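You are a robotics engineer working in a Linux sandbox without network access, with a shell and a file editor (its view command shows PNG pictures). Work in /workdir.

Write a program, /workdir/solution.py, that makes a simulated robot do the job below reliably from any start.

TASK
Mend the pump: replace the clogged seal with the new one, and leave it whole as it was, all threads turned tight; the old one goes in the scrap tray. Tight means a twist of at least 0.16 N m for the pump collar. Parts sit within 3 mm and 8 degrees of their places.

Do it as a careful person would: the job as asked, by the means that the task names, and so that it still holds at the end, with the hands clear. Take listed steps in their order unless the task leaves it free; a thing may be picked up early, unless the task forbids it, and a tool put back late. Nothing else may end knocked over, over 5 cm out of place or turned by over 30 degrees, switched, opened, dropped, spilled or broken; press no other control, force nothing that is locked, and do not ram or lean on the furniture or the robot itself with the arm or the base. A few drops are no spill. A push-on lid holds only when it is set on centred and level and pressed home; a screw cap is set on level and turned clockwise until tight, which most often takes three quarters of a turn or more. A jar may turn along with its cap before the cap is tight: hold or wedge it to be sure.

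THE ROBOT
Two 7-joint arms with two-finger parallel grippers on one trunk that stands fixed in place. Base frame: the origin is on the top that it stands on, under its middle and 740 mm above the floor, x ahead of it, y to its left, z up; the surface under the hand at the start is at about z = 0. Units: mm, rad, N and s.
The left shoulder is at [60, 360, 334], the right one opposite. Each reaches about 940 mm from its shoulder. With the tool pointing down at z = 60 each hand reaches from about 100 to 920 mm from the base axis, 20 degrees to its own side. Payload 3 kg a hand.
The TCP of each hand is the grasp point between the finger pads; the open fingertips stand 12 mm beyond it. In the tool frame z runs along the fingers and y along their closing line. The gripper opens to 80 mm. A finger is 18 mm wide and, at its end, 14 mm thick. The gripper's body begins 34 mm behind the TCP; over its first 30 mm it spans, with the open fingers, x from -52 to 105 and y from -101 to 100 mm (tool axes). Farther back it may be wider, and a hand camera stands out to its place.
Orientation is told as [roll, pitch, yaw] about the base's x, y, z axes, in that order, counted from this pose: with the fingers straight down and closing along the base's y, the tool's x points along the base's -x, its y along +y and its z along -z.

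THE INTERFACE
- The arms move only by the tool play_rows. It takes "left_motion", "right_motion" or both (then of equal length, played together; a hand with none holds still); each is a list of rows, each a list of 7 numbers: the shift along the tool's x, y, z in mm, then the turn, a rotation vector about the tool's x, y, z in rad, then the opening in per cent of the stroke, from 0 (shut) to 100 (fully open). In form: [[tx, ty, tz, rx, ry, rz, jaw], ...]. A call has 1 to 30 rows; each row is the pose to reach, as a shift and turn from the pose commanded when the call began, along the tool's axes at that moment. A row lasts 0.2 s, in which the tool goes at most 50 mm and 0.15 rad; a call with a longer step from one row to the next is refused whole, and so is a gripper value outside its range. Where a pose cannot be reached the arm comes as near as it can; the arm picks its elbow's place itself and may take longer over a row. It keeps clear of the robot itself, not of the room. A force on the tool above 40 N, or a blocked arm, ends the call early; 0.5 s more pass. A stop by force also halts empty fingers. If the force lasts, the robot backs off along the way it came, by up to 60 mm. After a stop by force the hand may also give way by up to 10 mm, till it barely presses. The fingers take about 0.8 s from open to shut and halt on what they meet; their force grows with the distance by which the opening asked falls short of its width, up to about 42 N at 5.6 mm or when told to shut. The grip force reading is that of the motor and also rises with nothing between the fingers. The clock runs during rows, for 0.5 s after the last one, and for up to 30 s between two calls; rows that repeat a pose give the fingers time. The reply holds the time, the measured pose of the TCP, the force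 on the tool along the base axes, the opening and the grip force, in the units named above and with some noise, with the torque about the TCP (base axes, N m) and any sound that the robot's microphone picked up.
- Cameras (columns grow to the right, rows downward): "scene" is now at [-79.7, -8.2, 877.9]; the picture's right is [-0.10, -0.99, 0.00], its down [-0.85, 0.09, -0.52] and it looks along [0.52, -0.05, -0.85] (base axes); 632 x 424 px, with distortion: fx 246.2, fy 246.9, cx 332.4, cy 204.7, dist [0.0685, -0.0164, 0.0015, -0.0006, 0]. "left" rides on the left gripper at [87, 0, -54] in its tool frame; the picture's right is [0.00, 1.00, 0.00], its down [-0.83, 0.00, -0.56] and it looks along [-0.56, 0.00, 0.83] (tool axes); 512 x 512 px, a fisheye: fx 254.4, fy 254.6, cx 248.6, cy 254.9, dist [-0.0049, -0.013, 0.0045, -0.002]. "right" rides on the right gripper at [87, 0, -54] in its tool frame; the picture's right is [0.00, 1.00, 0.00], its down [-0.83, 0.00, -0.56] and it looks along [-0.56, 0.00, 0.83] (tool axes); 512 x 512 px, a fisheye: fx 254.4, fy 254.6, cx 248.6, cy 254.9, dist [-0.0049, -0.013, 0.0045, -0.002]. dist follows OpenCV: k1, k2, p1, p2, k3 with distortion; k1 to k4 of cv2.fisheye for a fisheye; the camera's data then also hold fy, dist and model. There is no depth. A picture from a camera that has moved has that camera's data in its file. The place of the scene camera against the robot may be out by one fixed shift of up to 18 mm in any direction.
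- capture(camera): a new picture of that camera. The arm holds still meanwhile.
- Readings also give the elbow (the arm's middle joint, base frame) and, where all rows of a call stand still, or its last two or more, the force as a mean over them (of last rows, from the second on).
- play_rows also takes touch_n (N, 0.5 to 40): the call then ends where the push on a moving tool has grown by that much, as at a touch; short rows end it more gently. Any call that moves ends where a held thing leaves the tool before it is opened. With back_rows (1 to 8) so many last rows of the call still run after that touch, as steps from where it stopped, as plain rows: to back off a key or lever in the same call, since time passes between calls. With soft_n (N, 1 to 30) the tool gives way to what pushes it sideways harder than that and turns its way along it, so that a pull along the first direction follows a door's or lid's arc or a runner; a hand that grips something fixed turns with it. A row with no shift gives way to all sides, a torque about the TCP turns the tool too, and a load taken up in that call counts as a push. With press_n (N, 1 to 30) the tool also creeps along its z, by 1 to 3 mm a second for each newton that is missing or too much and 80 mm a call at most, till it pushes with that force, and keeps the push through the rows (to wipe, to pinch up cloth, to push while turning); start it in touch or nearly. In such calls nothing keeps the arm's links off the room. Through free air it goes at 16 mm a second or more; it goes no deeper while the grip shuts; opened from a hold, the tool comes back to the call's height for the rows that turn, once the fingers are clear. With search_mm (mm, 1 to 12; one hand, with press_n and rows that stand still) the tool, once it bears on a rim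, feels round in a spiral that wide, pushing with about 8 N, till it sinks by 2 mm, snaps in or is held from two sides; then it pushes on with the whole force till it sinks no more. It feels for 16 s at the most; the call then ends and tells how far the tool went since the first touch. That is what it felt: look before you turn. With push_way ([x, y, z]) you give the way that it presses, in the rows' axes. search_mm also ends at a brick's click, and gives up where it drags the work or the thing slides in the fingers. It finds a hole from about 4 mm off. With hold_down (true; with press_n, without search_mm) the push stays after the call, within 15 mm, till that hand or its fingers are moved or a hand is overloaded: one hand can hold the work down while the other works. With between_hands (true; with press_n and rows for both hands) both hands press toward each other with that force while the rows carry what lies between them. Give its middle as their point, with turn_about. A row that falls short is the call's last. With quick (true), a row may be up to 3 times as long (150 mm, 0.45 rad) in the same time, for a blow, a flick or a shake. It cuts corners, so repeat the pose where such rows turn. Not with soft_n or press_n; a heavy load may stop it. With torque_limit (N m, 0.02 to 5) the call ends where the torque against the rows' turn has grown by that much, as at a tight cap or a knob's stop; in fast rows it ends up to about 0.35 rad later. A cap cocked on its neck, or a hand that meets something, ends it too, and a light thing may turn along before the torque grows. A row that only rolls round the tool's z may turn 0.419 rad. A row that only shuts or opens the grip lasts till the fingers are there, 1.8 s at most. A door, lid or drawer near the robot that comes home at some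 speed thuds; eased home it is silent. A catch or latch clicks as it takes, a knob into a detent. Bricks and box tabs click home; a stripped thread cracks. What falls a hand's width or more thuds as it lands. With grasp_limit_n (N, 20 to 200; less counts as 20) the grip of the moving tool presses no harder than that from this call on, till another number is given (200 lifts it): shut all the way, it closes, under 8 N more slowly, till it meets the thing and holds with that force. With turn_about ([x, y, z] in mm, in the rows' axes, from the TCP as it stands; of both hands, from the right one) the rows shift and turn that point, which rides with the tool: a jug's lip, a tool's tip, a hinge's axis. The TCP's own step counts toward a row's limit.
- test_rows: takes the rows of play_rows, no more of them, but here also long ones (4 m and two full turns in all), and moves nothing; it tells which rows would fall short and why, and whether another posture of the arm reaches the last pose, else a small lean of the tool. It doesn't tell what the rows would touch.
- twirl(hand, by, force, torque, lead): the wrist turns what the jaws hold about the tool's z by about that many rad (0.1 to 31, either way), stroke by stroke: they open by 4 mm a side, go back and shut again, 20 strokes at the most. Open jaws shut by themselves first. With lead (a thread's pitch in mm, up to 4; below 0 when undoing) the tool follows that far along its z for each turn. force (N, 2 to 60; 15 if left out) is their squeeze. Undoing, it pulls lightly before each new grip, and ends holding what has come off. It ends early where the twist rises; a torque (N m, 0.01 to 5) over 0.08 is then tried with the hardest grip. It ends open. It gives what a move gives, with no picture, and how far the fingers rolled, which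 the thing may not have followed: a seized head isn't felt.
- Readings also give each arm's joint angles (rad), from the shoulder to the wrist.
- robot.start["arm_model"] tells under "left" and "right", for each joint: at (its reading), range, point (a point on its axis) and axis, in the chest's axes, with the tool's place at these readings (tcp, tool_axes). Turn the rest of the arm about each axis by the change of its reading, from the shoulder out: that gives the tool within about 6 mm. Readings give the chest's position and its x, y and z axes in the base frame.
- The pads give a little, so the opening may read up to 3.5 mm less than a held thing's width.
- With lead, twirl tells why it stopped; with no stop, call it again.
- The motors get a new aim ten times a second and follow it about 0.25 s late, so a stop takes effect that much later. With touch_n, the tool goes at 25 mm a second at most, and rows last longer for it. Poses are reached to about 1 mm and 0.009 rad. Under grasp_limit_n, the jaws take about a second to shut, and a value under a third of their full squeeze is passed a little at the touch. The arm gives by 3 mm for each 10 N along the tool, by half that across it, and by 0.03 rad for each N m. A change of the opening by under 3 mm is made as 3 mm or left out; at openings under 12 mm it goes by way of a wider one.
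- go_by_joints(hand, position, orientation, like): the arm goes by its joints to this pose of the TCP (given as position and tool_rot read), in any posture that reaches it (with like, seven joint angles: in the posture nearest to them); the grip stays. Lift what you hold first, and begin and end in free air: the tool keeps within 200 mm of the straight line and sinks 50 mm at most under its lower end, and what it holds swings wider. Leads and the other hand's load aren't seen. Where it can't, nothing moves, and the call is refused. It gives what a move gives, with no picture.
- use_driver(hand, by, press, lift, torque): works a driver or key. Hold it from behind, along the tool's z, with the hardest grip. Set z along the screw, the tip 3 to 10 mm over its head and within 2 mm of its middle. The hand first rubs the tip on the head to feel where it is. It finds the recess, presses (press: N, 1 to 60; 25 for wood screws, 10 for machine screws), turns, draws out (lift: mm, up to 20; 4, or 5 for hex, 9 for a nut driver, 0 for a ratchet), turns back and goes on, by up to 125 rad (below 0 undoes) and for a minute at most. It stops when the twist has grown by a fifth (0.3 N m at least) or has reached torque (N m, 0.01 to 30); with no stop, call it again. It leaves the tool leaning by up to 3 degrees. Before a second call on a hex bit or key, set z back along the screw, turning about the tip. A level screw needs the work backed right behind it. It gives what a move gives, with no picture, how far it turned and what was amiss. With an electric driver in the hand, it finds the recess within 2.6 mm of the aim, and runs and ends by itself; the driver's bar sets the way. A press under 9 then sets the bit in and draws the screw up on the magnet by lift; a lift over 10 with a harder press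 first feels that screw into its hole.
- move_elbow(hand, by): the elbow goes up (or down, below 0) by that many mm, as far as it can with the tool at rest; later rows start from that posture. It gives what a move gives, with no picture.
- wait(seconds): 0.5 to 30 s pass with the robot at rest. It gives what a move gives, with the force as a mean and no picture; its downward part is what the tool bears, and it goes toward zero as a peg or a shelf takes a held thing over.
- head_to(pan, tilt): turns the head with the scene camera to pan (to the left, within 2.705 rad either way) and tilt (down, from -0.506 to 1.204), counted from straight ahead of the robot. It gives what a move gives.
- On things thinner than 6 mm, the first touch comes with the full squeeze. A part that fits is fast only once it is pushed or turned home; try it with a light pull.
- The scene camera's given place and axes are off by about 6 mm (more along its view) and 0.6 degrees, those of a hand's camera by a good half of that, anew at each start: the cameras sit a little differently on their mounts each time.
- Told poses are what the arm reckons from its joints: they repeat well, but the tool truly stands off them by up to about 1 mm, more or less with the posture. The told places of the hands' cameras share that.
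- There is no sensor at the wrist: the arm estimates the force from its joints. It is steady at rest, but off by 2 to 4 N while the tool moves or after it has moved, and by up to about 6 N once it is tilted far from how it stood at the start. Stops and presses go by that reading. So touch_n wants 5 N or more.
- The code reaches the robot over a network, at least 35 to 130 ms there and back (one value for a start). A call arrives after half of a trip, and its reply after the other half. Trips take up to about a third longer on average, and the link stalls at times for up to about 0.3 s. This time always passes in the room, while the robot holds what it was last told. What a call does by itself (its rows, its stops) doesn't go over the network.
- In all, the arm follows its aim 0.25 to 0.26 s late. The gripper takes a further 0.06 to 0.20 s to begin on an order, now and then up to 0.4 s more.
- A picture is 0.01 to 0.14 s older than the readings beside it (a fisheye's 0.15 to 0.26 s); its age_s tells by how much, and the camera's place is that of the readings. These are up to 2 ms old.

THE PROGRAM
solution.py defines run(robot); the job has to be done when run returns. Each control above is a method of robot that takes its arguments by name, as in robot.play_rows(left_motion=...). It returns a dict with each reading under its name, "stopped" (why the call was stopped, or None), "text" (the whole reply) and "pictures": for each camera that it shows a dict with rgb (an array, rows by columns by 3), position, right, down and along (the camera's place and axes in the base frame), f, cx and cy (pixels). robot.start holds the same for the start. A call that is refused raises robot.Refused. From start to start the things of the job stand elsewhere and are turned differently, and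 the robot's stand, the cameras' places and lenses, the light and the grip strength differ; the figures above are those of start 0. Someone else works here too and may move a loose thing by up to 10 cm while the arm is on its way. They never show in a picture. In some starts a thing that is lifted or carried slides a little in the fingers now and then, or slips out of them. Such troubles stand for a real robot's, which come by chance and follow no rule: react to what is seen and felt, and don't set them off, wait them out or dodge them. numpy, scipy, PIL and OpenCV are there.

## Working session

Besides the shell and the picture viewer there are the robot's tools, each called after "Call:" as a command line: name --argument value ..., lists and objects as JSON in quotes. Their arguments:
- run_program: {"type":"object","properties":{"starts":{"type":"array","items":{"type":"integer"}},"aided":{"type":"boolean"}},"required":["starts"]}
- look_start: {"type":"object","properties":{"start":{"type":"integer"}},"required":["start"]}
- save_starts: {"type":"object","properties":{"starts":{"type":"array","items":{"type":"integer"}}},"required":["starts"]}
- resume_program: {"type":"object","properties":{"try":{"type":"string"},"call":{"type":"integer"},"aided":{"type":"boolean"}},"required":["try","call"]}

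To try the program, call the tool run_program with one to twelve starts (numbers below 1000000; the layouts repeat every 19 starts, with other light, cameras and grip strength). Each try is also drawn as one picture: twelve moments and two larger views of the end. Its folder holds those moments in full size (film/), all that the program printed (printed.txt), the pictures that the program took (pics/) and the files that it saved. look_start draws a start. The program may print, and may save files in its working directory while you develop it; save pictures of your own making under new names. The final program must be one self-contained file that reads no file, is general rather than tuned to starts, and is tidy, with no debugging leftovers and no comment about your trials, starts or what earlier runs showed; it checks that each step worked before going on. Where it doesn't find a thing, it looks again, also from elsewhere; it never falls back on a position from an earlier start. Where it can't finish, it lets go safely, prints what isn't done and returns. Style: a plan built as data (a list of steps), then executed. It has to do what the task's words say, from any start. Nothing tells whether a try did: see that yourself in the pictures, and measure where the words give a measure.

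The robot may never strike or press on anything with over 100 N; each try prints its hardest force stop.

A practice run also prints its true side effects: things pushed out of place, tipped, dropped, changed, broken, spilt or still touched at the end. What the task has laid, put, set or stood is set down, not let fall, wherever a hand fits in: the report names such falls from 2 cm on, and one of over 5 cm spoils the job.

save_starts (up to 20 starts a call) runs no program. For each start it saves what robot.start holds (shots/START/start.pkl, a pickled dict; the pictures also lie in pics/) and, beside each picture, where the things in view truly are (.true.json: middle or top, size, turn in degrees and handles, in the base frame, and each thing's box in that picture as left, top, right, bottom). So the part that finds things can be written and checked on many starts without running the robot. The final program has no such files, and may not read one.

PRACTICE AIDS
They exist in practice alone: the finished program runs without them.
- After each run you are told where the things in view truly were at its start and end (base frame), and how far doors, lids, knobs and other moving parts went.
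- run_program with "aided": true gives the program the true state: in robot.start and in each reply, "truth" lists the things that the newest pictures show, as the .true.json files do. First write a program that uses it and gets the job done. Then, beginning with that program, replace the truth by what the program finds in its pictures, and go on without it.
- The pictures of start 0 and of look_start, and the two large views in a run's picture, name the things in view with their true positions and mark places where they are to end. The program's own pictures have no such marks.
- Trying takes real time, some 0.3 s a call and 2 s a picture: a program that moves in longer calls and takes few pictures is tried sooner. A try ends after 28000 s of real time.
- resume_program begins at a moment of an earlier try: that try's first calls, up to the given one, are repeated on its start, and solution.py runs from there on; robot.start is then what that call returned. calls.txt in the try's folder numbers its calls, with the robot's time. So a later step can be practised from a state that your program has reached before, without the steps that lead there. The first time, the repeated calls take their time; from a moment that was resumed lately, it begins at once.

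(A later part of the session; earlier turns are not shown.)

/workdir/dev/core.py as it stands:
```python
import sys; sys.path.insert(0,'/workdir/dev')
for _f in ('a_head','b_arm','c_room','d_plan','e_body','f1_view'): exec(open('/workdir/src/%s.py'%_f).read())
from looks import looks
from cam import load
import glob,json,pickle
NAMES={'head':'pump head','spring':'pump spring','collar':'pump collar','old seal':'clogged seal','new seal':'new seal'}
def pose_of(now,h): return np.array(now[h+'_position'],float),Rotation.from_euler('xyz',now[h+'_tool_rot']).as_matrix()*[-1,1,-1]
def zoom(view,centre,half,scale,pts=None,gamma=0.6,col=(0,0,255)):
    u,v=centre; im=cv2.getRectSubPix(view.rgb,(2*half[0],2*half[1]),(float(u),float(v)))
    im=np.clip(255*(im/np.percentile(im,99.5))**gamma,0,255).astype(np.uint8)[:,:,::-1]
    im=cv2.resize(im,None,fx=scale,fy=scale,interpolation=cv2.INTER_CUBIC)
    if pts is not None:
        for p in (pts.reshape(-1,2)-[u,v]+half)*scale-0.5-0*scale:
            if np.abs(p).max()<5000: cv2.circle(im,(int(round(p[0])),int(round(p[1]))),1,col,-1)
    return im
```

```bash
cd /workdir; cat src/g_job.py
```

```text
# ------------------------------------------------------------------ the job

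PROBES = ((0, 0), (2.5, 0), (-2.5, 0), (0, 2.5), (0, -2.5))    # tried in turn where a part misses the plunger
TWIST = 0.45             # N m; well over what counts as tight, as the reading is rough


class Job:
    """The skills that the plan is made of. Each can be begun again after trouble."""

    def __init__(self, robot):
        self.room = Room({"unseen": Thing((LEAFLET_HEIGHT + 15) * UP), "panel": Thing(np.array([490.0, 0, 0]))})
        self.planner = Planner(robot.start, self.room)
        self.body = Body(robot, self.planner)
        self.eyes = Eyes(self.body, self.room)
        self.things, self.hold = self.room.things, None
        self.lost = {"jug"}    # the things whose places are a guess

    # looking round

    def survey(self):
        body = self.body
        for hand in HANDS:
            body.rise_to(hand, 400, pace=35)
        body.rest(*sorted(HANDS, key=lambda hand: -abs(body.pose(hand)[0][1])))
        for hand in HANDS:
            self.eyes.calibrate(hand)
        self.eyes.survey()
        del self.things["unseen"]
        jug = self.things["jug"]
        self.things["plunger"] = Thing(jug.place)
        for name in ("old seal", "collar", "spring", "head"):
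            self.things[name] = Thing(jug.place + PARTS[name].seat * UP, jug.yaw + math.pi)

    def find_pump(self):
        """Look at the pump from close by, and put right what the scene camera made of all places."""
        self.search("jug")
        self.eyes.correct(self.things["jug"].place - self.eyes.afar["jug"].place)
        self.things["panel"] = Thing(self.things["jug"].place + [PANEL_BEHIND, 0, 0])

    def glance(self):
        moved = self.eyes.glance()
        if moved:
            raise Trouble(f"the {moved[0]} has been moved")

    def see(self, hand, name):
        """Look at a thing with a hand's camera and enter where it is; tell whether it shows."""
        view = self.eyes.close_view(hand, self.hold)
        if name == "jug" or self.things[name].site == "pump":
            return self.see_pump(view)
        found = self.eyes.tray(view) if name == "tray" else self.eyes.part(view, name)
        if found:
            self.things[name] = found
            self.lost.discard(name)
        return bool(found)

    def see_pump(self, view):
        axis = self.eyes.pump(view, 30 if "jug" in self.lost else 5)
        if axis is None:
            return False
        self.lost.discard("jug")
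        for name, thing in self.things.items():
            if name in ("jug", "plunger") or thing.site == "pump":
                thing.place = axis + thing.place[2] * UP
                if name == "head":
                    thing.yaw = sight(view, name, thing, 0)[0].yaw
        return True

    def search(self, name):
        """Look for a thing from all sides of the place where it was last known to be."""
        body = self.body
        for side in range(4):
            self.eyes.glance()
            place = self.things[name].place * [1, 1, 0] + PLUNGER_TOP * UP * (name == "jug")
            for station in self.planner.lookouts(place, {hand: body.balls(hand) for hand in HANDS})[side:][:1]:
                body.rest(other(station.hand))
                body.approach(station)
                if self.see(station.hand, name):
                    return
        raise Trouble(f"the {name} is nowhere to be seen")

    def confirm(self, hand, name):
        """See a thing from where the hand is; only the pump, which is bolted down, may be hidden."""
        if not self.see(hand, name) and self.things[name].site != "pump":
            self.lost.add(name)
            raise Trouble(f"the {name} is not where it was")

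    # holding

    def come_over(self, station, name):
        """Bring the open fingers round a part, by sight; the station moves with what is seen."""
        body, hand = self.body, station.hand
        body.rest(other(hand))
        self.glance()
        body.jaws(hand, PARTS[name].opening)
        body.approach(station)
        self.close_in(station, name)

    def close_in(self, station, name):
        body, hand = self.body, station.hand
        for _ in range(3):
            before = replace(self.things[name])
            self.confirm(hand, name)
            shift = self.things[name].place - before.place
            if np.linalg.norm(shift) > 15 or PARTS[name].spout and abs(wrap(self.things[name].yaw - before.yaw)) > 15 * DEG:
                raise Trouble(f"the {name} has been moved")
            station.point = station.point + shift
            body.approach(station)
            if np.linalg.norm(shift) < 4:
                break
        if body.lower(hand, station.point[2]) > station.point[2] + 2.5:
            raise Trouble(f"the fingers met something over the {name}")

    def close_on(self, hand, name):
        part, body = PARTS[name], self.body
        body.jaws(hand, 0, grasp_limit_n=part.squeeze)
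        width = body.width(hand)
        if not -4 < width - 2 * part.radius < 3:
            body.jaws(hand, part.opening)
            if width < 12:
                self.eyes.mirages.append(self.things[name].place)
                self.things[name] = Thing(self.room.floor(self.things[name].place))
                self.lost.add(name)
            raise Trouble(f"the fingers closed to {width:.0f} mm on the {name}")

    def take_up(self, hand, name):
        """From here on the part counts as being in the hand."""
        thing, (point, axes) = self.things.pop(name), self.body.pose(hand)
        self.hold = Hold(name, hand, axes.T @ (thing.place - point) * [1, 0, 1], axes.T @ about_z(thing.yaw))
        self.body.load[hand] = self.hold.balls()
        self.eyes.afar.pop(name, None)
        self.lost.discard(name)

    def held_thing(self):
        point, axes = self.body.pose(self.hold.hand)
        return Thing(point + axes @ self.hold.place, heading(axes @ self.hold.axes))

    def let_go(self):
        """Open the fingers; from here on the part counts as resting on what is under it."""
        hold, part, thing, axis = self.hold, PARTS[self.hold.name], self.held_thing(), self.things["jug"].place
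        on_plunger = math.dist(thing.place[:2], axis[:2]) < 8
        self.things[hold.name] = Thing(axis + (part.seat + part.proud) * UP if on_plunger else self.room.floor(thing.place), thing.yaw)
        self.hold, self.body.load[hold.hand] = None, np.empty((0, 4))
        self.body.jaws(hold.hand, part.opening - 4)

    def check_hold(self):
        hold = self.hold
        if hold and self.body.width(hold.hand) < 2 * PARTS[hold.name].radius - 5:
            self.lost.add(hold.name)
            self.let_go()
            raise Trouble(f"the {hold.name} slipped out of the fingers")

    def lift_out(self):
        """Lift the held part clear of the plunger or the table."""
        thing = self.held_thing()
        rise = max(CLEAR - thing.place[2], 10) if thing.site == "pump" else HOVER - 5
        self.body.slide(self.hold.hand, rise * UP, pace=6)
        self.check_hold()

    # taking and putting

    def bring(self, name, goal):
        """Bring a part to the table, the tray or the pump, if need be with a new grasp on the way."""
        for _ in range(4):
            if self.hold is None:
                if name in self.lost and self.things[name].site != "pump":
                    self.search(name)
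                if name not in self.lost and self.things[name].site == goal:
                    return
                self.pick(name, goal)
            self.put(goal)
        raise Trouble(f"the {name} does not get to the {goal}")

    def pick(self, name, goal):
        """Take a part in a grasp from which it can go to its goal, or else to a better place on the table."""
        postures = {hand: self.body.joints(hand) for hand in HANDS}
        grasp = self.planner.transfer(name, goal, postures) or self.planner.transfer(name, "table", postures)
        if grasp is None:
            raise Trouble(f"no hand gets at the {name}")
        self.come_over(grasp, name)
        self.close_on(grasp.hand, name)
        self.take_up(grasp.hand, name)
        self.lift_out()

    def carry(self, goal):
        """Take the held part over its goal, or else over a place on the table; return the station, and which it is."""
        hold, body = self.hold, self.body
        self.check_hold()
        if goal in self.lost:
            self.search(goal)
        body.rest(other(hold.hand))
        self.eyes.glance()
        for goal in (goal, goal, "table"):
            station = self.planner.set_down(hold, goal, body.joints(hold.hand))
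            if station:
                body.approach(station)
                self.check_hold()
                return station, goal
        raise Trouble(f"there is no place for the {hold.name}")

    def put(self, goal):
        body, hand, name = self.body, self.hold.hand, self.hold.name
        station, goal = self.carry(goal)
        if goal != "pump":
            self.set_down(station, goal)
        elif not self.fit(station):
            self.put("table")
            return
        self.let_go()
        if goal == "pump" and name == "head":
            self.things[name].place[2] = PARTS[name].seat
        body.rise_to(hand, max(station.point[2] + HOVER, (CLEAR + 12) * (goal == "pump")))
        if goal != "tray":
            self.confirm(hand, name)

    def set_down(self, station, goal):
        """Lower the held part until the table or the tray bears it."""
        if goal == "tray":
            before = self.things["tray"].place
            self.confirm(station.hand, "tray")
            shift = self.things["tray"].place - before
            if np.linalg.norm(shift) > 15:
                raise Trouble("the tray has been moved")
            station.point = station.point + shift
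            self.body.approach(station)
        reached = self.body.lower(station.hand, station.point[2], overrun=6)
        self.check_hold()
        if reached > station.point[2] + 12:
            raise Trouble(f"something is in the way of the {self.hold.name}")

    def fit(self, station):
        """Thread the held part over the plunger, down to where it rests; tell whether it got there."""
        body, hand, part = self.body, station.hand, PARTS[self.hold.name]
        start, rests = PLUNGER_TOP + 12, part.seat + part.proud
        body.slide(hand, (start - self.held_thing().place[2]) * UP)
        self.see(hand, "jug")
        point = self.things["jug"].place - station.axes @ self.hold.place
        for probe in PROBES:
            body.approach(station, point + about_z(heading(station.axes)) @ [*probe, start])
            reached = body.lower(hand, point[2] + rests, overrun=3) - point[2]
            self.check_hold()
            if reached < rests + 8 and (not part.spout or self.press_home(hand)):
                return True
            body.rise_to(hand, point[2] + start, pace=6)
        self.lift_out()
        return False

    def press_home(self, hand):
        """Press the head down; tell whether it snapped on."""
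        body = self.body
        body.heard = ""
        for _ in range(12):
            body.slide(hand, -2 * UP, pace=1, stay=2)
            if "snap" in body.heard or body.lift_force(hand) > 33:
                break
        body.slide(hand, 0.3 * max(body.lift_force(hand) - 3, 0) * UP, pace=2, stay=1)
        return "snap" in body.heard

    # the head and the collar

    def pull_head(self):
        """One hand pulls the head off the plunger, while the other holds the jug down."""
        if self.hold or "head" in self.lost:
            return
        body, pair = self.body, self.planner.pulls()
        if pair is None:
            raise Trouble("the hands find no room to pull the head off")
        puller, holder = pair
        hand, helper, jug = puller.hand, holder.hand, self.things["jug"].place
        body.rest(helper, hand)
        self.glance()
        body.jaws(helper, 0)
        body.approach(holder)
        body.jaws(hand, PARTS["head"].opening)
        body.approach(puller)
        self.close_in(puller, "head")
        self.close_on(hand, "head")
        self.things["plunger"].yaw = self.things["head"].yaw
        self.take_up(hand, "head")
        off = False
        try:
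            body.slide(hand, PLUNGER_PLAY * UP, pace=3, touch_n=7)
            shoulder = holder.point + self.things["jug"].place - jug
            body.slide(helper, shoulder + 14 * UP - body.pose(helper)[0], pace=8, touch_n=8)
            body.lower(helper, shoulder[2] - 3, overrun=12)
            off = any(self.tug(hand, helper, push) for push in (22, 30))
            if off:
                body.slide(hand, 8 * UP, pace=3, touch_n=7)
            body.slide(helper, 20 * UP, pace=6)
            body.slide(helper, 20 * UP - 40 * holder.axes[:, 2])
        finally:
            if not off:
                body.lower(hand, puller.point[2])
                self.let_go()
                self.things["head"].place[2] = PARTS["head"].seat
        if not off:
            raise Trouble("the head does not come off")

    def tug(self, hand, helper, push):
        """Pull upward, no harder than the jug is held down; tell whether the head popped off."""
        body = self.body
        body.play(helper, np.zeros((8, 3)), press_n=push, hold_down=True, push_way=(-body.pose(helper)[1][2]).tolist())
        body.heard = ""
        for _ in range(10):
            body.slide(hand, 2.5 * UP, pace=1.25, stay=2)
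            if "pop" in body.heard or body.lift_force(hand) < -push - 5:
                break
        return "pop" in body.heard

    def over_collar(self):
        """Bring the fingers round the collar, where a hand can turn it far; return that station."""
        stations = [station for station in map(self.planner.strokes, HANDS) if station and station.sweep > 0.6]
        if not stations:
            raise Trouble("no hand can turn the collar")
        station = min(stations, key=lambda station: station.cost)
        station.point = self.things["collar"].place + PARTS["collar"].grip * UP
        self.come_over(station, "collar")
        return station

    def unscrew(self):
        """Turn the collar anticlockwise, stroke by stroke, until it follows a light pull."""
        if self.hold:
            return
        body, part, station = self.body, PARTS["collar"], self.over_collar()
        hand, collar, top = station.hand, self.things["collar"], part.seat + part.proud
        for _ in range(math.ceil(5 * math.tau / station.sweep)):
            self.close_on(hand, "collar")
            angle, _ = body.spin(hand, station.sweep, min(station.sweep * LEAD, top + 1 - collar.place[2]))
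            collar.place[2] = min(collar.place[2] + angle * LEAD, top + 1)
            if collar.place[2] > top - 1:
                height = body.pose(hand)[0][2]
                if body.slide(hand, 7 * UP, pace=1, stay=2, touch_n=6) and body.lift_force(hand) > -5:
                    collar.place[2] = body.pose(hand)[0][2] - part.grip
                    self.take_up(hand, "collar")
                    self.lift_out()
                    return
                body.slide(hand, (height - body.pose(hand)[0][2]) * UP, pace=2)
            body.jaws(hand, part.opening - 6)
            body.spin(hand, -angle, pace=0.4)
        raise Trouble("the collar does not come off")

    def tighten(self):
        """Turn the collar clockwise until it has stood the twist three times running, at the foot of its thread."""
        self.bring("collar", "pump")
        body, part, station = self.body, PARTS["collar"], self.over_collar()
        hand, collar, angle, stalls = station.hand, self.things["collar"], -station.sweep, 0
        body.slide(hand, -UP)
        for stroke in range(6 + math.ceil(4 * math.tau / station.sweep)):
            body.spin(hand, -angle, pace=0.4)
            self.close_on(hand, "collar")
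            if stroke == 0:
                body.slide(hand, -1.5 * UP)
            sweep, pace = (0.5, 0.02) if stalls else (station.sweep, 0.14)
            sink = np.clip(body.pose(hand)[0][2] - part.seat - part.grip + 1, 0, sweep * LEAD)
            angle, free = body.spin(hand, -sweep, -sink, pace, torque_limit=TWIST)
            collar.place[2] = max(collar.place[2] + angle * LEAD, part.seat)
            body.jaws(hand, part.opening - 6)
            stalls = 0 if free else stalls + 1
            if stalls == 3:
                break
        body.rise_to(hand, CLEAR + 16)
        if stalls < 3:
            raise Trouble("the collar does not get tight")
        if collar.place[2] > part.seat + 2:
            self.unscrew()
            self.put("table")
            raise Trouble("the collar jammed on its thread")
        collar.place[2] = part.seat

    # the end

    def check_spout(self):
        def straight():
            return abs(wrap(self.things["head"].yaw - self.things["plunger"].yaw)) < 8 * DEG

        if not straight():
            self.search("jug")
        if not straight():
            raise Trouble("the spout does not point as it did")

    def clear_hands(self):
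        self.eyes.glance()
        self.body.rest(*HANDS)

    def back_off(self):
        """After trouble, open the fingers that carry nothing and go back up into free air."""
        with suppress(Trouble):
            self.check_hold()
        for hand in HANDS:
            with suppress(Trouble):
                carrying = self.hold and self.hold.hand == hand
                if not carrying and self.body.opening[hand] < self.body.width(hand) - 5:
                    self.body.jaws(hand, min(self.body.width(hand) + 12, 80))
                self.body.rise_to(hand, self.body.perch[hand], pace=6)

    def give_up(self):
        """Set down what is held, on the table or else on what is under it, and take the hands clear."""
        if self.hold:
            with suppress(Trouble):
                self.put("table")
        if self.hold:
            with suppress(Trouble):
                self.body.lower(self.hold.hand, PARTS[self.hold.name].grip)
            self.let_go()
        self.back_off()
        with suppress(Trouble):
            self.clear_hands()


PLAN = [
    ("look over the table", Job.survey),
    ("find the pump", Job.find_pump),
    ("pull the head off", Job.pull_head),
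    ("set the head aside", Job.bring, "head", "table"),
    ("set the spring aside", Job.bring, "spring", "table"),
    ("unscrew the collar", Job.unscrew),
    ("set the collar aside", Job.bring, "collar", "table"),
    ("put the clogged seal in the scrap tray", Job.bring, "old seal", "tray"),
    ("fit the new seal", Job.bring, "new seal", "pump"),
    ("set the collar on", Job.bring, "collar", "pump"),
    ("turn the collar tight", Job.tighten),
    ("put the spring back", Job.bring, "spring", "pump"),
    ("press the head on", Job.bring, "head", "pump"),
    ("check the spout", Job.check_spout),
    ("take the hands clear", Job.clear_hands),
]
ATTEMPTS = 6


def carry_out(job, title, skill, *arguments):
    """Do one step of the plan, beginning it anew after trouble; tell whether it got done."""
    for _ in range(ATTEMPTS):
        try:
            skill(job, *arguments)
            print(f"{title}: done")
            return True
        except (Trouble, job.body.robot.Refused) as trouble:
            print(f"{title}: {trouble}")
            job.back_off()
    return False


def run(robot):
    job = Job(robot)
    for index, step in enumerate(PLAN):
        if not carry_out(job, *step):
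            job.give_up()
            print("Not done:", "; ".join(title for title, *_ in PLAN[index:]))
            return
    print("The pump is mended.")
```

```bash
cd /workdir; ls runs | tail -45; cat dev/ev3.py; cut -c1-215 runs/026_start116/log.txt | grep -v "glance.*[0-9]$" | awk '($1>=60)' | head -120
```

```text
023_start114
023_start115
023_start116
024_start11
024_start18
024_start8
025_start105
025_start110
025_start112
026_start116
026_start200
026_start201
026_start202
026_start203
026_start204
026_start205
026_start206
026_start207
026_start208
026_start209
026_start210
027_start211
027_start212
027_start213
027_start214
027_start215
027_start216
027_start217
027_start218
027_start219
027_start220
027_start221
027_start222
028_start223
028_start224
028_start225
028_start226
028_start227
028_start228
028_start229
028_start230
028_start231
028_start232
028_start233
028_start234
exec(open('/workdir/dev/core.py').read()); exec(open('/workdir/src/f2_eyes.py').read())
np.set_printoptions(suppress=True,linewidth=200,precision=2)
import time
class FakeBody:
    def __init__(s,l): s.l=l
    def picture(s,c): return load(s.l['file'])
    def pose(s,h): return pose_of(s.l['now'],h)
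    def width(s,h): return s.l['now'][h+'_gripper_width']
def setup(l):
    room=Room({n:Thing(np.array(v[:3]),*v[3:]) for n,v in l['things'].items()}); e=Eyes(FakeBody(l),room)
    e.mounts={k:[np.array(x) for x in m] for k,m in l['mounts'].items()}
    h=l['hold'] and Hold(l['hold'][0],l['hold'][1],np.array(l['hold'][2]),np.array(l['hold'][3]))
    return e,e.close_view(l['cam'],h)
  63    see #7 right head True [170.   99.7   0. ] shift [ 0.2 -0.4  0. ] err [-0.  -0.3  0. ] yaw 179.6 [0.56] 
  68    lower right to 161.5: -0.5 [0.8, -1.7, 1.0]
  70    width 32.6
  77    lower left to 81.9: +7.1 [0.1, 1.7, 2.2]
  86    | play_rows heard: pop
  86    tug ('right', 'left', 22) True [169.5  98.9 184.1]
  90 pull the head off: done
  98   station right [224.8 285.1  18.1] [-35.  -0.   0.]
 106    lower right to 18.1: +0.0 [-1.1, -1.4, 0.9]
 110    see #9 right head True [225.3 284.8   0. ] shift [-0.4  0.2  0. ] err [-0.7  0.3  0. ] yaw -0.4 yaw -70.4 [0.62] 
 110 set the head aside: done
 118   station right [170.   99.7 136. ] [-57.   0.   0.]
 122    see #11 right spring True [169.9  99.7   0. ] shift [-0.1  0.   0. ] err [-0.1 -0.3  0. ] yaw -70.4 [0.6] 
 127    lower right to 136.0: +0.8 [0.4, -0.6, 1.3]
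 129    width 17.6
 132   station right [ 405.  -315.1   16.6] [-120.    0.    0.]
 142    | play_rows stopped in row 4 (right hand): the held thing left the tool; the commanded pose is now the measured one
 144    lower right to 16.6: +17.8 [-1.8, -0.7, 0.7]
 145 set the spring aside: the spring slipped out of the fingers
 148   station right [ 404.8 -315.1  120. ] [-150.    0.    0.]
 151    see #14 right spring True [ 403.3 -314.5    0. ] shift [-1.5  0.7  0. ] err [ 0.3 -0.5  0. ]  [0.82] 
 151 set the spring aside: done
 154   station right [169.9  99.7 121. ] [155.   0.   0.]
 161    see #16 right collar True [169.2  99.9   0. ] shift [-0.6  0.2  0. ] err [-0.8 -0.1  0. ] yaw -70.4 [0.61] 
 168    lower right to 121.0: +0.3 [0.6, 0.1, 1.2]
 176    spin 4.00 of 4.00 True [169.9  99.8 123.1] [0.13, 0.01, -0.09] [-0.1, -1.5, 0.8] z 80.0
 188    spin 4.00 of 4.00 True [170.  100.1 124.7] [0.17, -0.02, -0.17] [2.8, -3.0, -0.7] z 81.9
 199    spin 4.01 of 4.00 True [169.4  99.9 126.6] [0.09, -0.08, -0.19] [-0.8, -0.9, -0.9] z 83.8
 211    spin 4.00 of 4.00 True [169.6 100.1 128.2] [0.05, -0.03, -0.18] [-1.4, -0.7, -0.6] z 85.7
 222    spin 4.00 of 4.00 True [169.6 100.  130.1] [0.14, -0.06, -0.11] [-0.7, -1.5, 0.3] z 87.6
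 227 unscrew the collar: done
 228   station right [299.9 344.7  41. ] [71.  0.  0.]
 238    lower right to 41.0: +2.4 [0.9, -2.2, 2.4]
 242    see #18 right collar True [299.9 345.    0. ] shift [-0.1 -0.7  0. ] err [-0.1 -0.   0. ]  [0.68] 
 242 set the collar aside: done
 246   station right [169.2  99.9 121. ] [83. 15.  0.]
 250    see #20 right old seal True [168.9  99.6   0. ] shift [-0.3 -0.3  0. ] err [-1.1 -0.4  0. ] yaw -70.4 [0.69] 
 256    lower right to 121.0: -0.4 [0.8, -0.2, 1.5]
 257    width 24.6
 262   station right [ 206.  -134.1   23.6] [65. 15.  0.]
 267    see #22 right tray True [ 204.6 -136.9    0. ] shift [-1.3 -2.6  0. ] err [-0.4  0.1  0. ]  [0.82] held err [-0.3  0.2 -0.2]
 272    lower right to 23.6: -0.3 [-0.6, -0.1, 1.7]
 274 put the clogged seal in the scrap tray: done
 277   station right [246.7 -26.8  20. ] [-50.   0.   0.]
 282    see #24 right new seal True [245.6 -28.7   0. ] shift [-1.2 -2.   0. ] err [0.6 0.3 0. ]  [0.84] 
 286    lower right to 20.0: -0.3 [-1.3, -1.0, 1.9]
 288    width 24.8
 291   station right [168.9  99.6 120.6] [-35.   0.   0.]
 297    see #26 right jug True [168.5 100.4   0. ] shift [-0.4  0.9  0. ] err [-1.5  0.4  0. ] yaw -70.4 [0.61] held err [-0.1 -0.4  0. ]
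 302    lower right to 120.6: +0.0 [-1.2, -1.9, 2.5]
 306    see #27 right new seal True [168.6 101.    0. ] shift [0.1 0.6 0. ] err [-1.4  1.   0. ] yaw -70.4 [0.69] 
 306 fit the new seal: done
 309   station right [299.9 345.   41. ] [-20.   0.   0.]
 314    see #29 right collar True [299.8 344.4   0. ] shift [-0.1 -0.6  0. ] err [-0.2 -0.6  0. ]  [0.84] 
 318    lower right to 41.0: +0.3 [0.9, -1.7, 1.9]
 323   station right [168.1 101.1 121.1] [-10.   0.   0.]
 329    see #31 right jug True [168.7 100.7   0. ] shift [ 0.1 -0.3  0. ] err [-1.3  0.7  0. ] yaw -70.4 [0.72] held err [ 0.9  0.1 -0.4]
 334    lower right to 130.1: +0.9 [0.8, -2.7, 2.6]
 338    see #32 right collar True [169.7 100.7   0. ] shift [ 1. -0.  0.] err [ 0.7 -0.3  0. ] yaw -70.4 [0.62] 
 338 set the collar on: done
 341   station right [169.7 100.7 130. ] [-160.    0.    0.]
 347    see #34 right collar True [168.8 100.3   0. ] shift [-0.9 -0.4  0. ] err [-0.2 -0.7  0. ] yaw -70.4 [0.69] 
 354    lower right to 130.0: -0.2 [0.5, -1.3, -0.9]
 366    spin -4.00 of -4.00 True [169.3 100.8 127. ] [-0.03, 0.13, -0.2] [3.1, -1.6, 4.7] z 89.0
 378    spin -4.00 of -4.00 True [169.4 100.6 123.8] [-0.04, -0.18, -0.14] [-2.0, -0.5, 1.9] z 87.1
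 392    spin -4.00 of -4.00 True [169.4 100.8 122. ] [0.03, -0.02, -0.19] [-0.5, -0.5, 0.8] z 85.2
 403    spin -4.00 of -4.00 True [169.5 100.6 120.4] [0.15, -0.16, -0.13] [-1.7, -2.0, -1.2] z 83.3
 415    | play_rows stopped in row 24 (right hand): the torque grew by the amount asked; the commanded pose is now the measured one
 415    spin -3.11 of -4.00 False [170.1 100.8 119.5] [0.19, 0.09, -0.35] [0.7, -1.4, -1.2] z 81.4
 420    | play_rows stopped in row 3 (right hand): the torque grew by the amount asked; the commanded pose is now the measured one
 420    spin -0.01 of -0.50 False [170.2 100.7 119.3] [0.04, -0.14, -0.3] [-1.7, 0.2, 1.9] z 80.0
 424    | play_rows stopped in row 3 (right hand): the torque grew by the amount asked; the commanded pose is now the measured one
 424    spin -0.01 of -0.50 False [170.2 100.9 119.2] [0.06, -0.08, -0.18] [-0.5, 0.4, 0.0] z 80.0
 427 turn the collar tight: done
 430   station right [ 403.3 -314.5   16. ] [-30.   0.   0.]
 438    see #36 right spring True [ 403.  -313.2    0. ] shift [-0.4  1.2  0. ] err [-0.   0.8  0. ]  [0.77] 
 443    lower right to 16.0: -0.2 [-1.2, -1.7, 1.1]
 445    width 17.0
 448   station right [169.1 100.4 135.8] [40.  0.  0.]
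 450    | go_by_joints stopped (right hand): the held thing left the tool; the commanded pose is now the measured one
 450 put the spring back: the right arm was stopped on its way: stopped (right hand): the held thing left the tool; the commanded pose is now the measured one
 452   station right [ 415.2 -308.7  120. ] [-150.    0.    0.]
 458    see #39 right spring True [ 394.4 -326.3    0. ] shift [-20.8 -17.6   0. ] err [-0.6 -0.3  3. ] TILT 90  [0.79] 
 460   station right [ 394.4 -326.3   16. ] [-170.    0.    0.]
 463    see #41 right spring True [ 393.6 -326.     0. ] shift [-0.8  0.3  0. ] err [-1.4 -0.   3. ] TILT 90  [0.63] 
 467    lower right to 16.0: +0.5 [-1.1, -2.2, 1.2]
 469    width 16.6
 472   station right [168.8 100.1 136.6] [-100.   -0.    0.]
 481    see #43 right jug True [169.5  99.8   0. ] shift [ 0.7 -0.5  0. ] err [-0.5 -0.2  0. ] yaw -70.4 [0.45] held err [-0.2 -0.2  3.1] TILT 90
 485    lower right to 136.6: +32.4 [-1.1, 0.0, 0.7]
 489    lower right to 136.6: +32.5 [-1.8, 0.0, 3.2]
 493    lower right to 136.6: +32.4 [-2.1, -1.3, 1.5]
 498    lower right to 136.6: +32.4 [-1.1, 0.1, 2.8]
 502    lower right to 136.6: +32.4 [-0.8, -3.2, 3.4]
 505   station right [195.1 -30.1  16.6] [-60.  -0.   0.]
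 514    lower right to 16.6: +0.4 [-0.6, -1.2, 2.9]
 518    see #45 right spring True [195.7 -32.1   0. ] shift [ 1.  -2.1  0. ] err [ 0.7 -2.1  2. ] TILT 90  [0.65] 
 521   station right [195.7 -32.1  16. ] [-65.   0.   0.]
 523    see #47 right spring True [194.3 -29.7   0. ] shift [-1.5  2.4  0. ] err [-0.7  0.3  2. ] TILT 90  [0.63] 
 527    lower right to 16.0: -0.1 [0.4, -0.3, 1.5]
 529    width 16.6
 532   station right [169.2 100.  135.9] [-50.  -0.   0.]
 538    see #49 right jug True [170.1  99.9   0. ] shift [0.6 0.1 0. ] err [ 0.1 -0.1  0. ] yaw -70.4 [0.62] held err [0.2 0.  4. ] TILT 90
 541    lower right to 135.9: +33.3 [-1.4, -3.2, 1.7]
 545    lower right to 135.9: +33.0 [-1.3, -2.3, 0.8]
 550    lower right to 135.9: +32.9 [-1.6, -1.1, 0.1]
 554    lower right to 135.9: +33.1 [0.7, -0.7, 2.9]
 558    lower right to 135.9: +33.1 [0.3, -0.7, 2.8]
 561   station right [225.  -29.6  15.9] [-95.  -0.   0.]
 568    lower right to 15.9: +1.0 [-1.3, -1.9, 0.1]
 572    see #51 right spring True [231.3 -31.9   0. ] shift [ 6.4 -1.8  0. ] err [ 0.3 -0.9  2. ] TILT 90  [0.66] 
 575   station right [231.3 -31.9  16. ] [-95.   0.   0.]
 577    see #53 right spring True [230.4 -32.3   0. ] shift [-0.9 -0.5  0. ] err [-0.6 -1.3  2. ] TILT 90  [0.66] 
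 581    lower right to 16.0: +0.2 [-1.5, -1.0, 1.4]
 583    width 16.6
 586   station right [170.1  99.9 136.2] [-75.   0.   0.]
 592    see #55 right jug True [169.6  99.5   0. ] shift [-0.5 -0.3  0. ] err [-0.4 -0.5  0. ] yaw -70.4 [0.49] held err [ 0.1 -1.6  3.2] TILT 90
 595    lower right to 136.2: +33.0 [0.2, -1.0, 1.0]
 599    lower right to 136.2: +33.0 [-0.5, -3.0, 1.3]
 603    lower right to 136.2: +32.8 [0.6, -1.4, 2.9]
```

```bash
cd /workdir; cut -c1-215 runs/028_start233/log.txt | grep -v "glance.*[0-9]$" | awk '($1>=30)' | head -150; cat tmp/c6.py
```

```text
  33    see #5 right jug True [169.4 150.    0. ] shift [ -0.3 -18.5   0. ] err [-0.6  0.   0. ] yaw 181.3 [0.64] 
  33    afar ['leaflet 0.66', 'new seal 0.98', 'tray 0.98'] [ -0.3 -18.5   0. ] {'new seal': array([185.5,   9.3,   0. ]), 'tray': array([ 144.7, -122. ,    0. ]), 'jug': array([169.7, 168.5,   0. ]), 'leaflet': arr
  33 find the pump: done
  53   station left [209.3 189.6  84.5] [-120.  -45.  -45.]
  58   station right [169.4 150.  161.5] [-139.    0.    0.]
  65    see #7 right head True [171.  150.7   0. ] shift [1.6 0.6 0. ] err [1.  0.7 0. ] yaw 179.3 [0.58] 
  71    lower right to 161.5: -0.4 [1.3, 0.2, 2.2]
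  72    width 32.6
  80    lower left to 81.5: +7.8 [-0.5, 1.0, 2.8]
  90    | play_rows stopped in row 4 (right hand): the held thing left the tool; the commanded pose is now the measured one
  97    tug ('right', 'left', 22) False [170.3 150.7 196.4]
 113    tug ('right', 'left', 30) False [170.3 150.9 221.9]
 120    lower right to 161.5: +20.9 [0.7, 0.6, 2.9]
 122 pull the head off: the head does not come off
 145   station left [210.8 190.8  84.1] [-120.  -58.  -45.]
 150   station right [171.  150.7 161.5] [-156.    0.    0.]
 157    see #9 right head False [171.  150.7   0. ] shift [0. 0. 0.] err [1.  0.7 0. ] yaw 179.3 [0.2] 
 162    lower right to 161.5: +0.1 [-0.1, -0.1, 2.5]
 164    width 34.0
 172    lower left to 81.1: +7.5 [-1.4, 0.6, 3.3]
 180    | play_rows heard: pop
 180    tug ('right', 'left', 22) True [171.4 151.4 180.9]
 184 pull the head off: done
 189   station right [285.  285.1  18.6] [-85.   0.  -0.]
 198    lower right to 18.6: -4.0 [1.7, -0.6, 3.6]
 201    see #11 right head True [285.5 285.6   0. ] shift [ 0.3 -0.   0. ] err [0.1 1.  0. ] yaw -0.1 yaw -108.1 [0.56] 
 201 set the head aside: done
 208   station right [171.  150.7 136. ] [-79.   0.   0.]
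 212    see #13 right spring True [170.2 150.7   0. ] shift [-0.8  0.   0. ] err [0.2 0.7 0. ] yaw -108.1 [0.55] 
 217    lower right to 136.0: +0.2 [-0.1, 0.7, 1.2]
 219    width 17.2
 222   station right [ 375.1 -194.9   16.2] [-130.    0.    0.]
 234    lower right to 16.2: +0.0 [0.7, 1.3, 0.6]
 238    see #15 right spring True [ 375.5 -193.8    0. ] shift [0.1 0.7 0. ] err [1.5 1.2 0. ]  [0.74] 
 238 set the spring aside: done
 242   station right [170.2 150.7 121. ] [-165.    0.    0.]
 250    see #17 right collar True [170.4 150.2   0. ] shift [ 0.2 -0.5  0. ] err [0.4 0.2 0. ] yaw -108.1 [0.62] 
 257    lower right to 121.0: -0.2 [0.8, 0.7, 1.5]
 265    spin 4.00 of 4.00 True [170.1 150.2 122.8] [-0.13, 0.07, 0.02] [1.2, 0.4, 2.6] z 80.0
 277    spin 4.00 of 4.00 True [170.  150.  124.7] [-0.12, 0.14, -0.08] [1.6, -0.1, 0.5] z 81.9
 288    spin 4.00 of 4.00 True [170.2 149.9 126.7] [-0.02, 0.1, -0.06] [2.2, -2.2, 1.5] z 83.8
 300    spin 4.00 of 4.00 True [170.6 150.5 128.7] [-0.25, 0.24, -0.08] [2.9, 1.7, 0.8] z 85.7
 312    spin 4.00 of 4.00 True [170.3 150.3 130. ] [-0.01, 0.04, -0.04] [1.3, 0.0, -0.2] z 87.6
 318 unscrew the collar: done
 319   station right [239.8  30.4  41. ] [-57.   0.  -0.]
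 330    lower right to 41.0: +2.7 [1.0, -0.6, 2.1]
 333    see #19 right collar True [240.8  31.3   0. ] shift [0.6 1.3 0. ] err [-0.2  0.3  0. ]  [0.72] 
 333 set the collar aside: done
 338   station right [170.4 150.2 121. ] [ 86. -30.   0.]
 345    see #21 right old seal True [170.1 149.8   0. ] shift [-0.3 -0.4  0. ] err [ 0.1 -0.2  0. ] yaw -108.1 [0.67] 
 351    lower right to 121.0: +0.2 [1.0, 0.9, 1.6]
 353    width 24.8
 357   station right [ 144.5 -140.1   24.2] [-100.  -30.   -0.]
 368    see #23 right tray True [ 139.2 -144.1    0. ] shift [-5.2 -3.7  0. ] err [ 1.2 -2.1  0. ]  [0.71] held err [0.4 0.3 0.2]
 373    lower right to 24.2: -0.2 [1.7, 1.7, 4.9]
 375 put the clogged seal in the scrap tray: done
 379   station right [185.3  -9.2  20. ] [-130.    0.    0.]
 384    see #25 right new seal True [179.7 -11.1   0. ] shift [-5.6 -1.9  0. ] err [0.7 0.9 0. ]  [0.98] 
 386    see #26 right new seal True [179.7 -11.4   0. ] shift [-0.  -0.2  0. ] err [0.7 0.6 0. ]  [0.95] 
 391    lower right to 20.0: -0.4 [1.4, 0.2, 3.0]
 392    width 25.0
 395   station right [169.9 149.6 120.5] [-125.    0.    0.]
 401    see #28 right jug True [171.1 151.3   0. ] shift [1.  1.6 0. ] err [1.1 1.3 0. ] yaw -108.1 [0.63] held err [ 0.1  1.4 -0.2]
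 407    lower right to 120.5: +0.1 [0.0, 0.7, 4.7]
 411    see #29 right new seal True [171.1 151.2   0. ] shift [-0.1 -0.1  0. ] err [1.1 1.2 0. ] yaw -108.1 [0.64] 
 411 fit the new seal: done
 414   station right [240.8  31.3  41. ] [155.   0.   0.]
 419    see #31 right collar True [241.1  31.3   0. ] shift [ 0.3 -0.1  0. ] err [0.1 0.3 0. ]  [0.82] 
 424    lower right to 41.0: -0.2 [2.0, 0.6, 1.3]
 429   station right [170.9 151.4 120.9] [165.   0.   0.]
 435    see #33 right jug True [171.3 150.4   0. ] shift [ 0.2 -0.8  0. ] err [1.3 0.4 0. ] yaw -108.1 [0.73] held err [0.8 0.  2.2]
 442    lower right to 129.9: +2.5 [-0.2, 0.2, 3.1]
 446    see #34 right collar True [170.6 149.9   0. ] shift [-0.7 -0.5  0. ] err [ 0.6 -0.1  0. ] yaw -108.1 [0.62] 
 446 set the collar on: done
 449   station right [170.6 149.9 130. ] [-155.    0.    0.]
 452    see #36 right collar True [170.5 149.7   0. ] shift [-0.1 -0.1  0. ] err [ 0.5 -0.3  0. ] yaw -108.1 [0.66] 
 459    lower right to 130.0: +0.1 [0.4, -0.7, 2.7]
 471    spin -4.01 of -4.00 True [171.2 150.1 126.9] [-0.07, 0.15, -0.19] [3.7, 4.5, 2.4] z 89.0
 484    spin -4.01 of -4.00 True [170.8 150.1 123.8] [-0.16, 0.16, 0.03] [1.3, 4.4, 1.1] z 87.1
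 499    spin -4.00 of -4.00 True [170.6 149.7 122.2] [0.06, 0.35, 0.01] [3.2, 4.0, 2.2] z 85.2
 511    spin -4.01 of -4.00 True [170.8 150.  120. ] [-0.09, 0.05, -0.02] [1.4, 3.5, 2.0] z 83.3
 522    | play_rows stopped in row 22 (right hand): the torque grew by the amount asked; the commanded pose is now the measured one
 522    spin -2.88 of -4.00 False [170.5 150.2 118.4] [0.06, 0.14, -0.25] [0.2, -1.7, 1.5] z 81.3
 529    | play_rows stopped in row 4 (right hand): the torque grew by the amount asked; the commanded pose is now the measured one
 529    spin -0.03 of -0.50 False [170.1 150.  118.2] [-0.07, 0.1, -0.04] [0.4, -0.3, 2.5] z 80.0
 533    | play_rows stopped in row 3 (right hand): the torque grew by the amount asked; the commanded pose is now the measured one
 533    spin -0.01 of -0.50 False [170.3 149.7 118.1] [0.05, -0.02, -0.14] [-0.1, -0.8, 1.2] z 80.0
 536 turn the collar tight: done
 540   station right [ 375.5 -193.8   16. ] [20.  0.  0.]
 547    see #38 right spring True [ 374.8 -194.6    0. ] shift [-0.7 -0.9  0. ] err [0.8 0.4 0. ]  [0.73] 
 552    lower right to 16.0: +0.1 [1.2, -0.3, 2.1]
 553    width 17.0
 556    | play_rows stopped in row 7 (right hand): the held thing left the tool; the commanded pose is now the measured one
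 557 put the spring back: the spring slipped out of the fingers
 559   station right [ 374.7 -195.2  120. ] [180.   0.   0.]
 567    see #40 right spring True [ 382.7 -215.8    0. ] shift [  8.  -20.6   0. ] err [-1.3  0.2  1. ] TILT 90  [0.7] 
 570   station right [ 382.7 -215.8   16. ] [-175.    0.    0.]
 573    see #42 right spring True [ 383.5 -216.1    0. ] shift [ 0.8 -0.3  0. ] err [-0.5 -0.1  1. ] TILT 90  [0.55, 0.55, 0.21, 0.21] 
 578    lower right to 16.0: +0.1 [0.9, -0.4, 2.9]
 581 put the spring back: the fingers closed to 22 mm on the spring
 585   station right [ 383.5 -216.1   16. ] [-145.    0.    0.]
 588    see #44 right spring True [ 382.1 -216.5    0. ] shift [-1.4 -0.4  0. ] err [ 0.1 -0.5  2. ] TILT 90  [0.54, 0.54, 0.23, 0.23] 
 593    lower right to 16.0: +0.2 [1.6, 1.1, 3.3]
 595 put the spring back: the fingers closed to 27 mm on the spring
 599   station right [ 382.1 -216.5   16. ] [-145.    0.    0.]
 602    see #46 right spring True [ 382.5 -216.2    0. ] shift [0.4 0.2 0. ] err [ 0.5 -0.2  2. ] TILT 90  [0.54, 0.54, 0.25, 0.25] 
 607    lower right to 16.0: +0.3 [0.9, 1.9, 3.4]
 609 put the spring back: the fingers closed to 27 mm on the spring
 613   station right [ 382.5 -216.2   16. ] [-165.    0.    0.]
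 616    see #48 right spring True [ 381.8 -217.     0. ] shift [-0.7 -0.7  0. ] err [-0.2  0.   2. ] TILT 90  [0.57, 0.57, 0.23, 0.23] 
 621    lower right to 16.0: +0.2 [1.7, -0.8, 3.9]
 624 put the spring back: the fingers closed to 22 mm on the spring
 628   station right [ 381.8 -217.    16. ] [175.   0.   0.]
 630    see #50 right spring True [ 380.3 -216.5    0. ] shift [-1.5  0.5  0. ] err [-1.7  0.5  2. ] TILT 90  [0.59] 
 635    lower right to 16.0: -0.2 [1.6, -0.9, 2.4]
 638 put the spring back: the fingers closed to 22 mm on the spring
 647 Not done: put the spring back; press the head on; check the spout; take the hands clear
exec(open('dev/ev3.py').read())
out=[];up=[]
for l in looks('02[56]*'):
    t=l['T'].get('pump spring')
    if l['cam']=='scene' or not t or t['centre'][2]>20: continue
    p,R=pose_of(l['now'],l['cam'])
    if np.linalg.norm((p-t['centre'])[:2])>60 or (not t['tilt'] and len(up)>=12): continue
    e,v=setup(l); im=zoom(v,v.project(np.array(t['centre'])),(32,32),5,gamma=0.8)
    (out if t['tilt'] else up).append(im)
    if t['tilt']: print(l['file'][-20:],t,p)
out=(out+[out[0]*0]*18)[:18]+up[:6]
cv2.imwrite('tmp/m2.png',np.vstack([np.hstack(out[i:i+6]) for i in (0,6,12,18)]))
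```

```bash
cd /workdir; for d in runs/02[5-8]*; do echo "$(basename $d | cut -c10-) $(grep -E "lower|left the tool" $d/log.txt | awk '/left the tool/{printf "LOST@%s ",$1; next} {gsub(":","",$5); if ($5<60 || ($5>115 && $5<140)) {v=$6+0; if (v>1.5||v<-1.5) printf "%s@%s:%s ",$5,$1,$6}}' | cut -c1-230)"; done
```

```text
105 
110 
112 
116 LOST@142 16.6@144:+17.8 41.0@238:+2.4 LOST@450 LOST@450 136.6@485:+32.4 136.6@489:+32.5 136.6@493:+32.4 136.6@498:+32.4 136.6@502:+32.4 135.9@541:+33.3 135.9@545:+33.0 135.9@550:+32.9 135.9@554:+33.1 135.9@558:+33.1 136.2@595:+33.
200 LOST@156 136.7@513:+3.3 
201 
202 
203 
204 
205 
206 122.2@318:+2.9 
207 130.0@363:+2.9 
208 LOST@140 
209 
210 
211 
212 
213 
214 
215 
216 135.7@514:+14.3 135.7@519:+14.0 135.7@525:+13.9 135.7@530:+36.3 135.7@536:+12.8 15.7@547:+12.5 135.7@560:+12.6 135.7@565:+35.5 135.7@570:+12.5 135.7@575:+35.5 135.7@582:+12.8 15.7@597:+12.6 135.7@612:+12.7 135.7@617:+35.4 135.7@62
217 
218 16.4@163:+13.6 16.4@172:+11.9 
219 
220 LOST@443 
221 24.2@294:+2.2 
222 
223 
224 
225 
226 
227 LOST@133 
228 
229 
230 
231 
232 
233 LOST@90 161.5@120:+20.9 18.6@198:-4.0 41.0@330:+2.7 129.9@442:+2.5 LOST@556 
234 
```

```bash
cd /workdir; cut -c1-215 runs/027_start216/log.txt | grep -v "glance.*[0-9]$" | awk '($1>=100 && $1<=175) || ($1>=420 && $1<=620)' | head -100; cat runs/027_start216/calls.txt | sed -n 1,5p
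```

```text
 111   station right [ 404.7 -300.    18.2] [-175.   -0.    0.]
 120    lower right to 18.2: +0.8 [2.3, -0.6, 2.4]
 123    see #9 right head True [ 403.1 -300.2    0. ] shift [-2.2  0.2  0. ] err [0.5 0.2 0. ] yaw -0.0 yaw -5.0 [0.69] 
 123 set the head aside: done
 134   station right [119.5 100.2 136. ] [-106.    0.    0.]
 145    see #11 right spring True [120.1  99.9   0. ] shift [ 0.6 -0.3  0. ] err [ 0.1 -0.1  0. ] yaw -5.0 [0.66] 
 150    lower right to 136.0: +0.1 [1.2, 0.7, -0.8]
 152    width 17.0
 155   station right [165.  225.2  15.9] [-65.  -0.  -0.]
 162    lower right to 15.9: -0.0 [0.9, 1.5, 0.7]
 166    see #13 right spring True [165.  226.9   0. ] shift [-0.9  1.3  0. ] err [-1.   0.9  0. ]  [0.73] 
 166 set the spring aside: done
 169   station right [120.1  99.9 121. ] [160.   0.   0.]
 428    spin -4.01 of -4.00 True [120.1  99.2 126.8] [-0.02, 0.3, 0.01] [5.0, -0.6, 3.6] z 89.0
 441    spin -4.01 of -4.00 True [119.6  99.2 123.2] [0.05, 0.19, 0.0] [4.9, -0.5, 1.5] z 87.1
 453    spin -4.00 of -4.00 True [119.7  99.4 122.2] [-0.17, 0.11, -0.02] [4.7, 0.1, -0.2] z 85.2
 465    spin -4.01 of -4.00 True [119.9  99.2 119.4] [0.01, 0.08, 0.05] [3.9, 0.7, -0.2] z 83.3
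 476    | play_rows stopped in row 22 (right hand): the torque grew by the amount asked; the commanded pose is now the measured one
 476    spin -2.93 of -4.00 False [118.9  99.1 118.6] [0.02, 0.1, 0.0] [0.4, -0.4, 0.9] z 81.3
 482    | play_rows stopped in row 3 (right hand): the torque grew by the amount asked; the commanded pose is now the measured one
 482    spin -0.02 of -0.50 False [118.2  99.4 118.5] [0.08, 0.21, 0.01] [0.7, -0.2, 1.1] z 80.0
 487    | play_rows stopped in row 3 (right hand): the torque grew by the amount asked; the commanded pose is now the measured one
 487    spin -0.00 of -0.50 False [118.2  99.3 118.5] [0.04, 0.19, -0.22] [1.2, 0.1, 1.4] z 80.0
 489 turn the collar tight: done
 492   station right [165.  226.9  16. ] [-65.   0.   0.]
 496    see #35 right spring True [165.5 226.3   0. ] shift [ 0.5 -0.6  0. ] err [-0.5  0.3  0. ]  [0.73] 
 501    lower right to 16.0: -0.4 [0.8, -0.1, 0.6]
 503    width 17.0
 506   station right [118.8  99.4 135.7] [-70.  -0.   0.]
 510    see #37 right jug True [119.7 100.    0. ] shift [0.8 0.8 0. ] err [-0.3 -0.   0. ] yaw -5.0 [0.5] held err [-0.6  1.3 14.3]
 514    lower right to 135.7: +14.3 [-1.2, -0.4, -0.1]
 519    lower right to 135.7: +14.0 [2.1, 2.0, 1.8]
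 525    lower right to 135.7: +13.9 [0.7, -0.8, 0.7]
 530    lower right to 135.7: +36.3 [1.8, 0.5, 0.5]
 536    lower right to 135.7: +12.8 [1.3, -0.1, 0.8]
 540   station right [149.9 -29.9  15.7] [-45.  -0.   0.]
 547    lower right to 15.7: +12.5 [1.1, -1.2, 1.9]
 547 put the spring back: something is in the way of the spring
 550   station right [119.5 100.1 135.7] [-55.  -0.   0.]
 556    see #40 right jug True [119.8  99.7   0. ] shift [ 0.1 -0.3  0. ] err [-0.2  0.7  0. ] yaw -5.0 [0.49] held err [-0.8  1.1 12.9]
 560    lower right to 135.7: +12.6 [1.0, 1.1, 1.1]
 565    lower right to 135.7: +35.5 [1.0, -0.9, 2.4]
 570    lower right to 135.7: +12.5 [0.9, -0.8, 0.9]
 575    lower right to 135.7: +35.5 [1.2, 0.2, 2.7]
 582    lower right to 135.7: +12.8 [1.5, -1.4, 0.5]
 586   station right [164.9 -14.9  15.7] [-45.  -0.   0.]
 597    lower right to 15.7: +12.6 [0.6, -0.9, 1.2]
 597 put the spring back: something is in the way of the spring
 600   station right [119.6  99.7 135.7] [-15.  -0.   0.]
 608    see #43 right jug True [120.2  99.7   0. ] shift [0.4 0.  0. ] err [0.2 0.7 0. ] yaw -5.0 [0.65] held err [-1.3  0.6 12.5]
 612    lower right to 135.7: +12.7 [-0.4, -0.1, 2.0]
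 617    lower right to 135.7: +35.4 [1.2, -1.5, 2.3]
1 1.0 s play_rows
2 1.9 s play_rows
3 4.1 s go_by_joints
4 6.0 s go_by_joints
5 7.3 s go_by_joints
```

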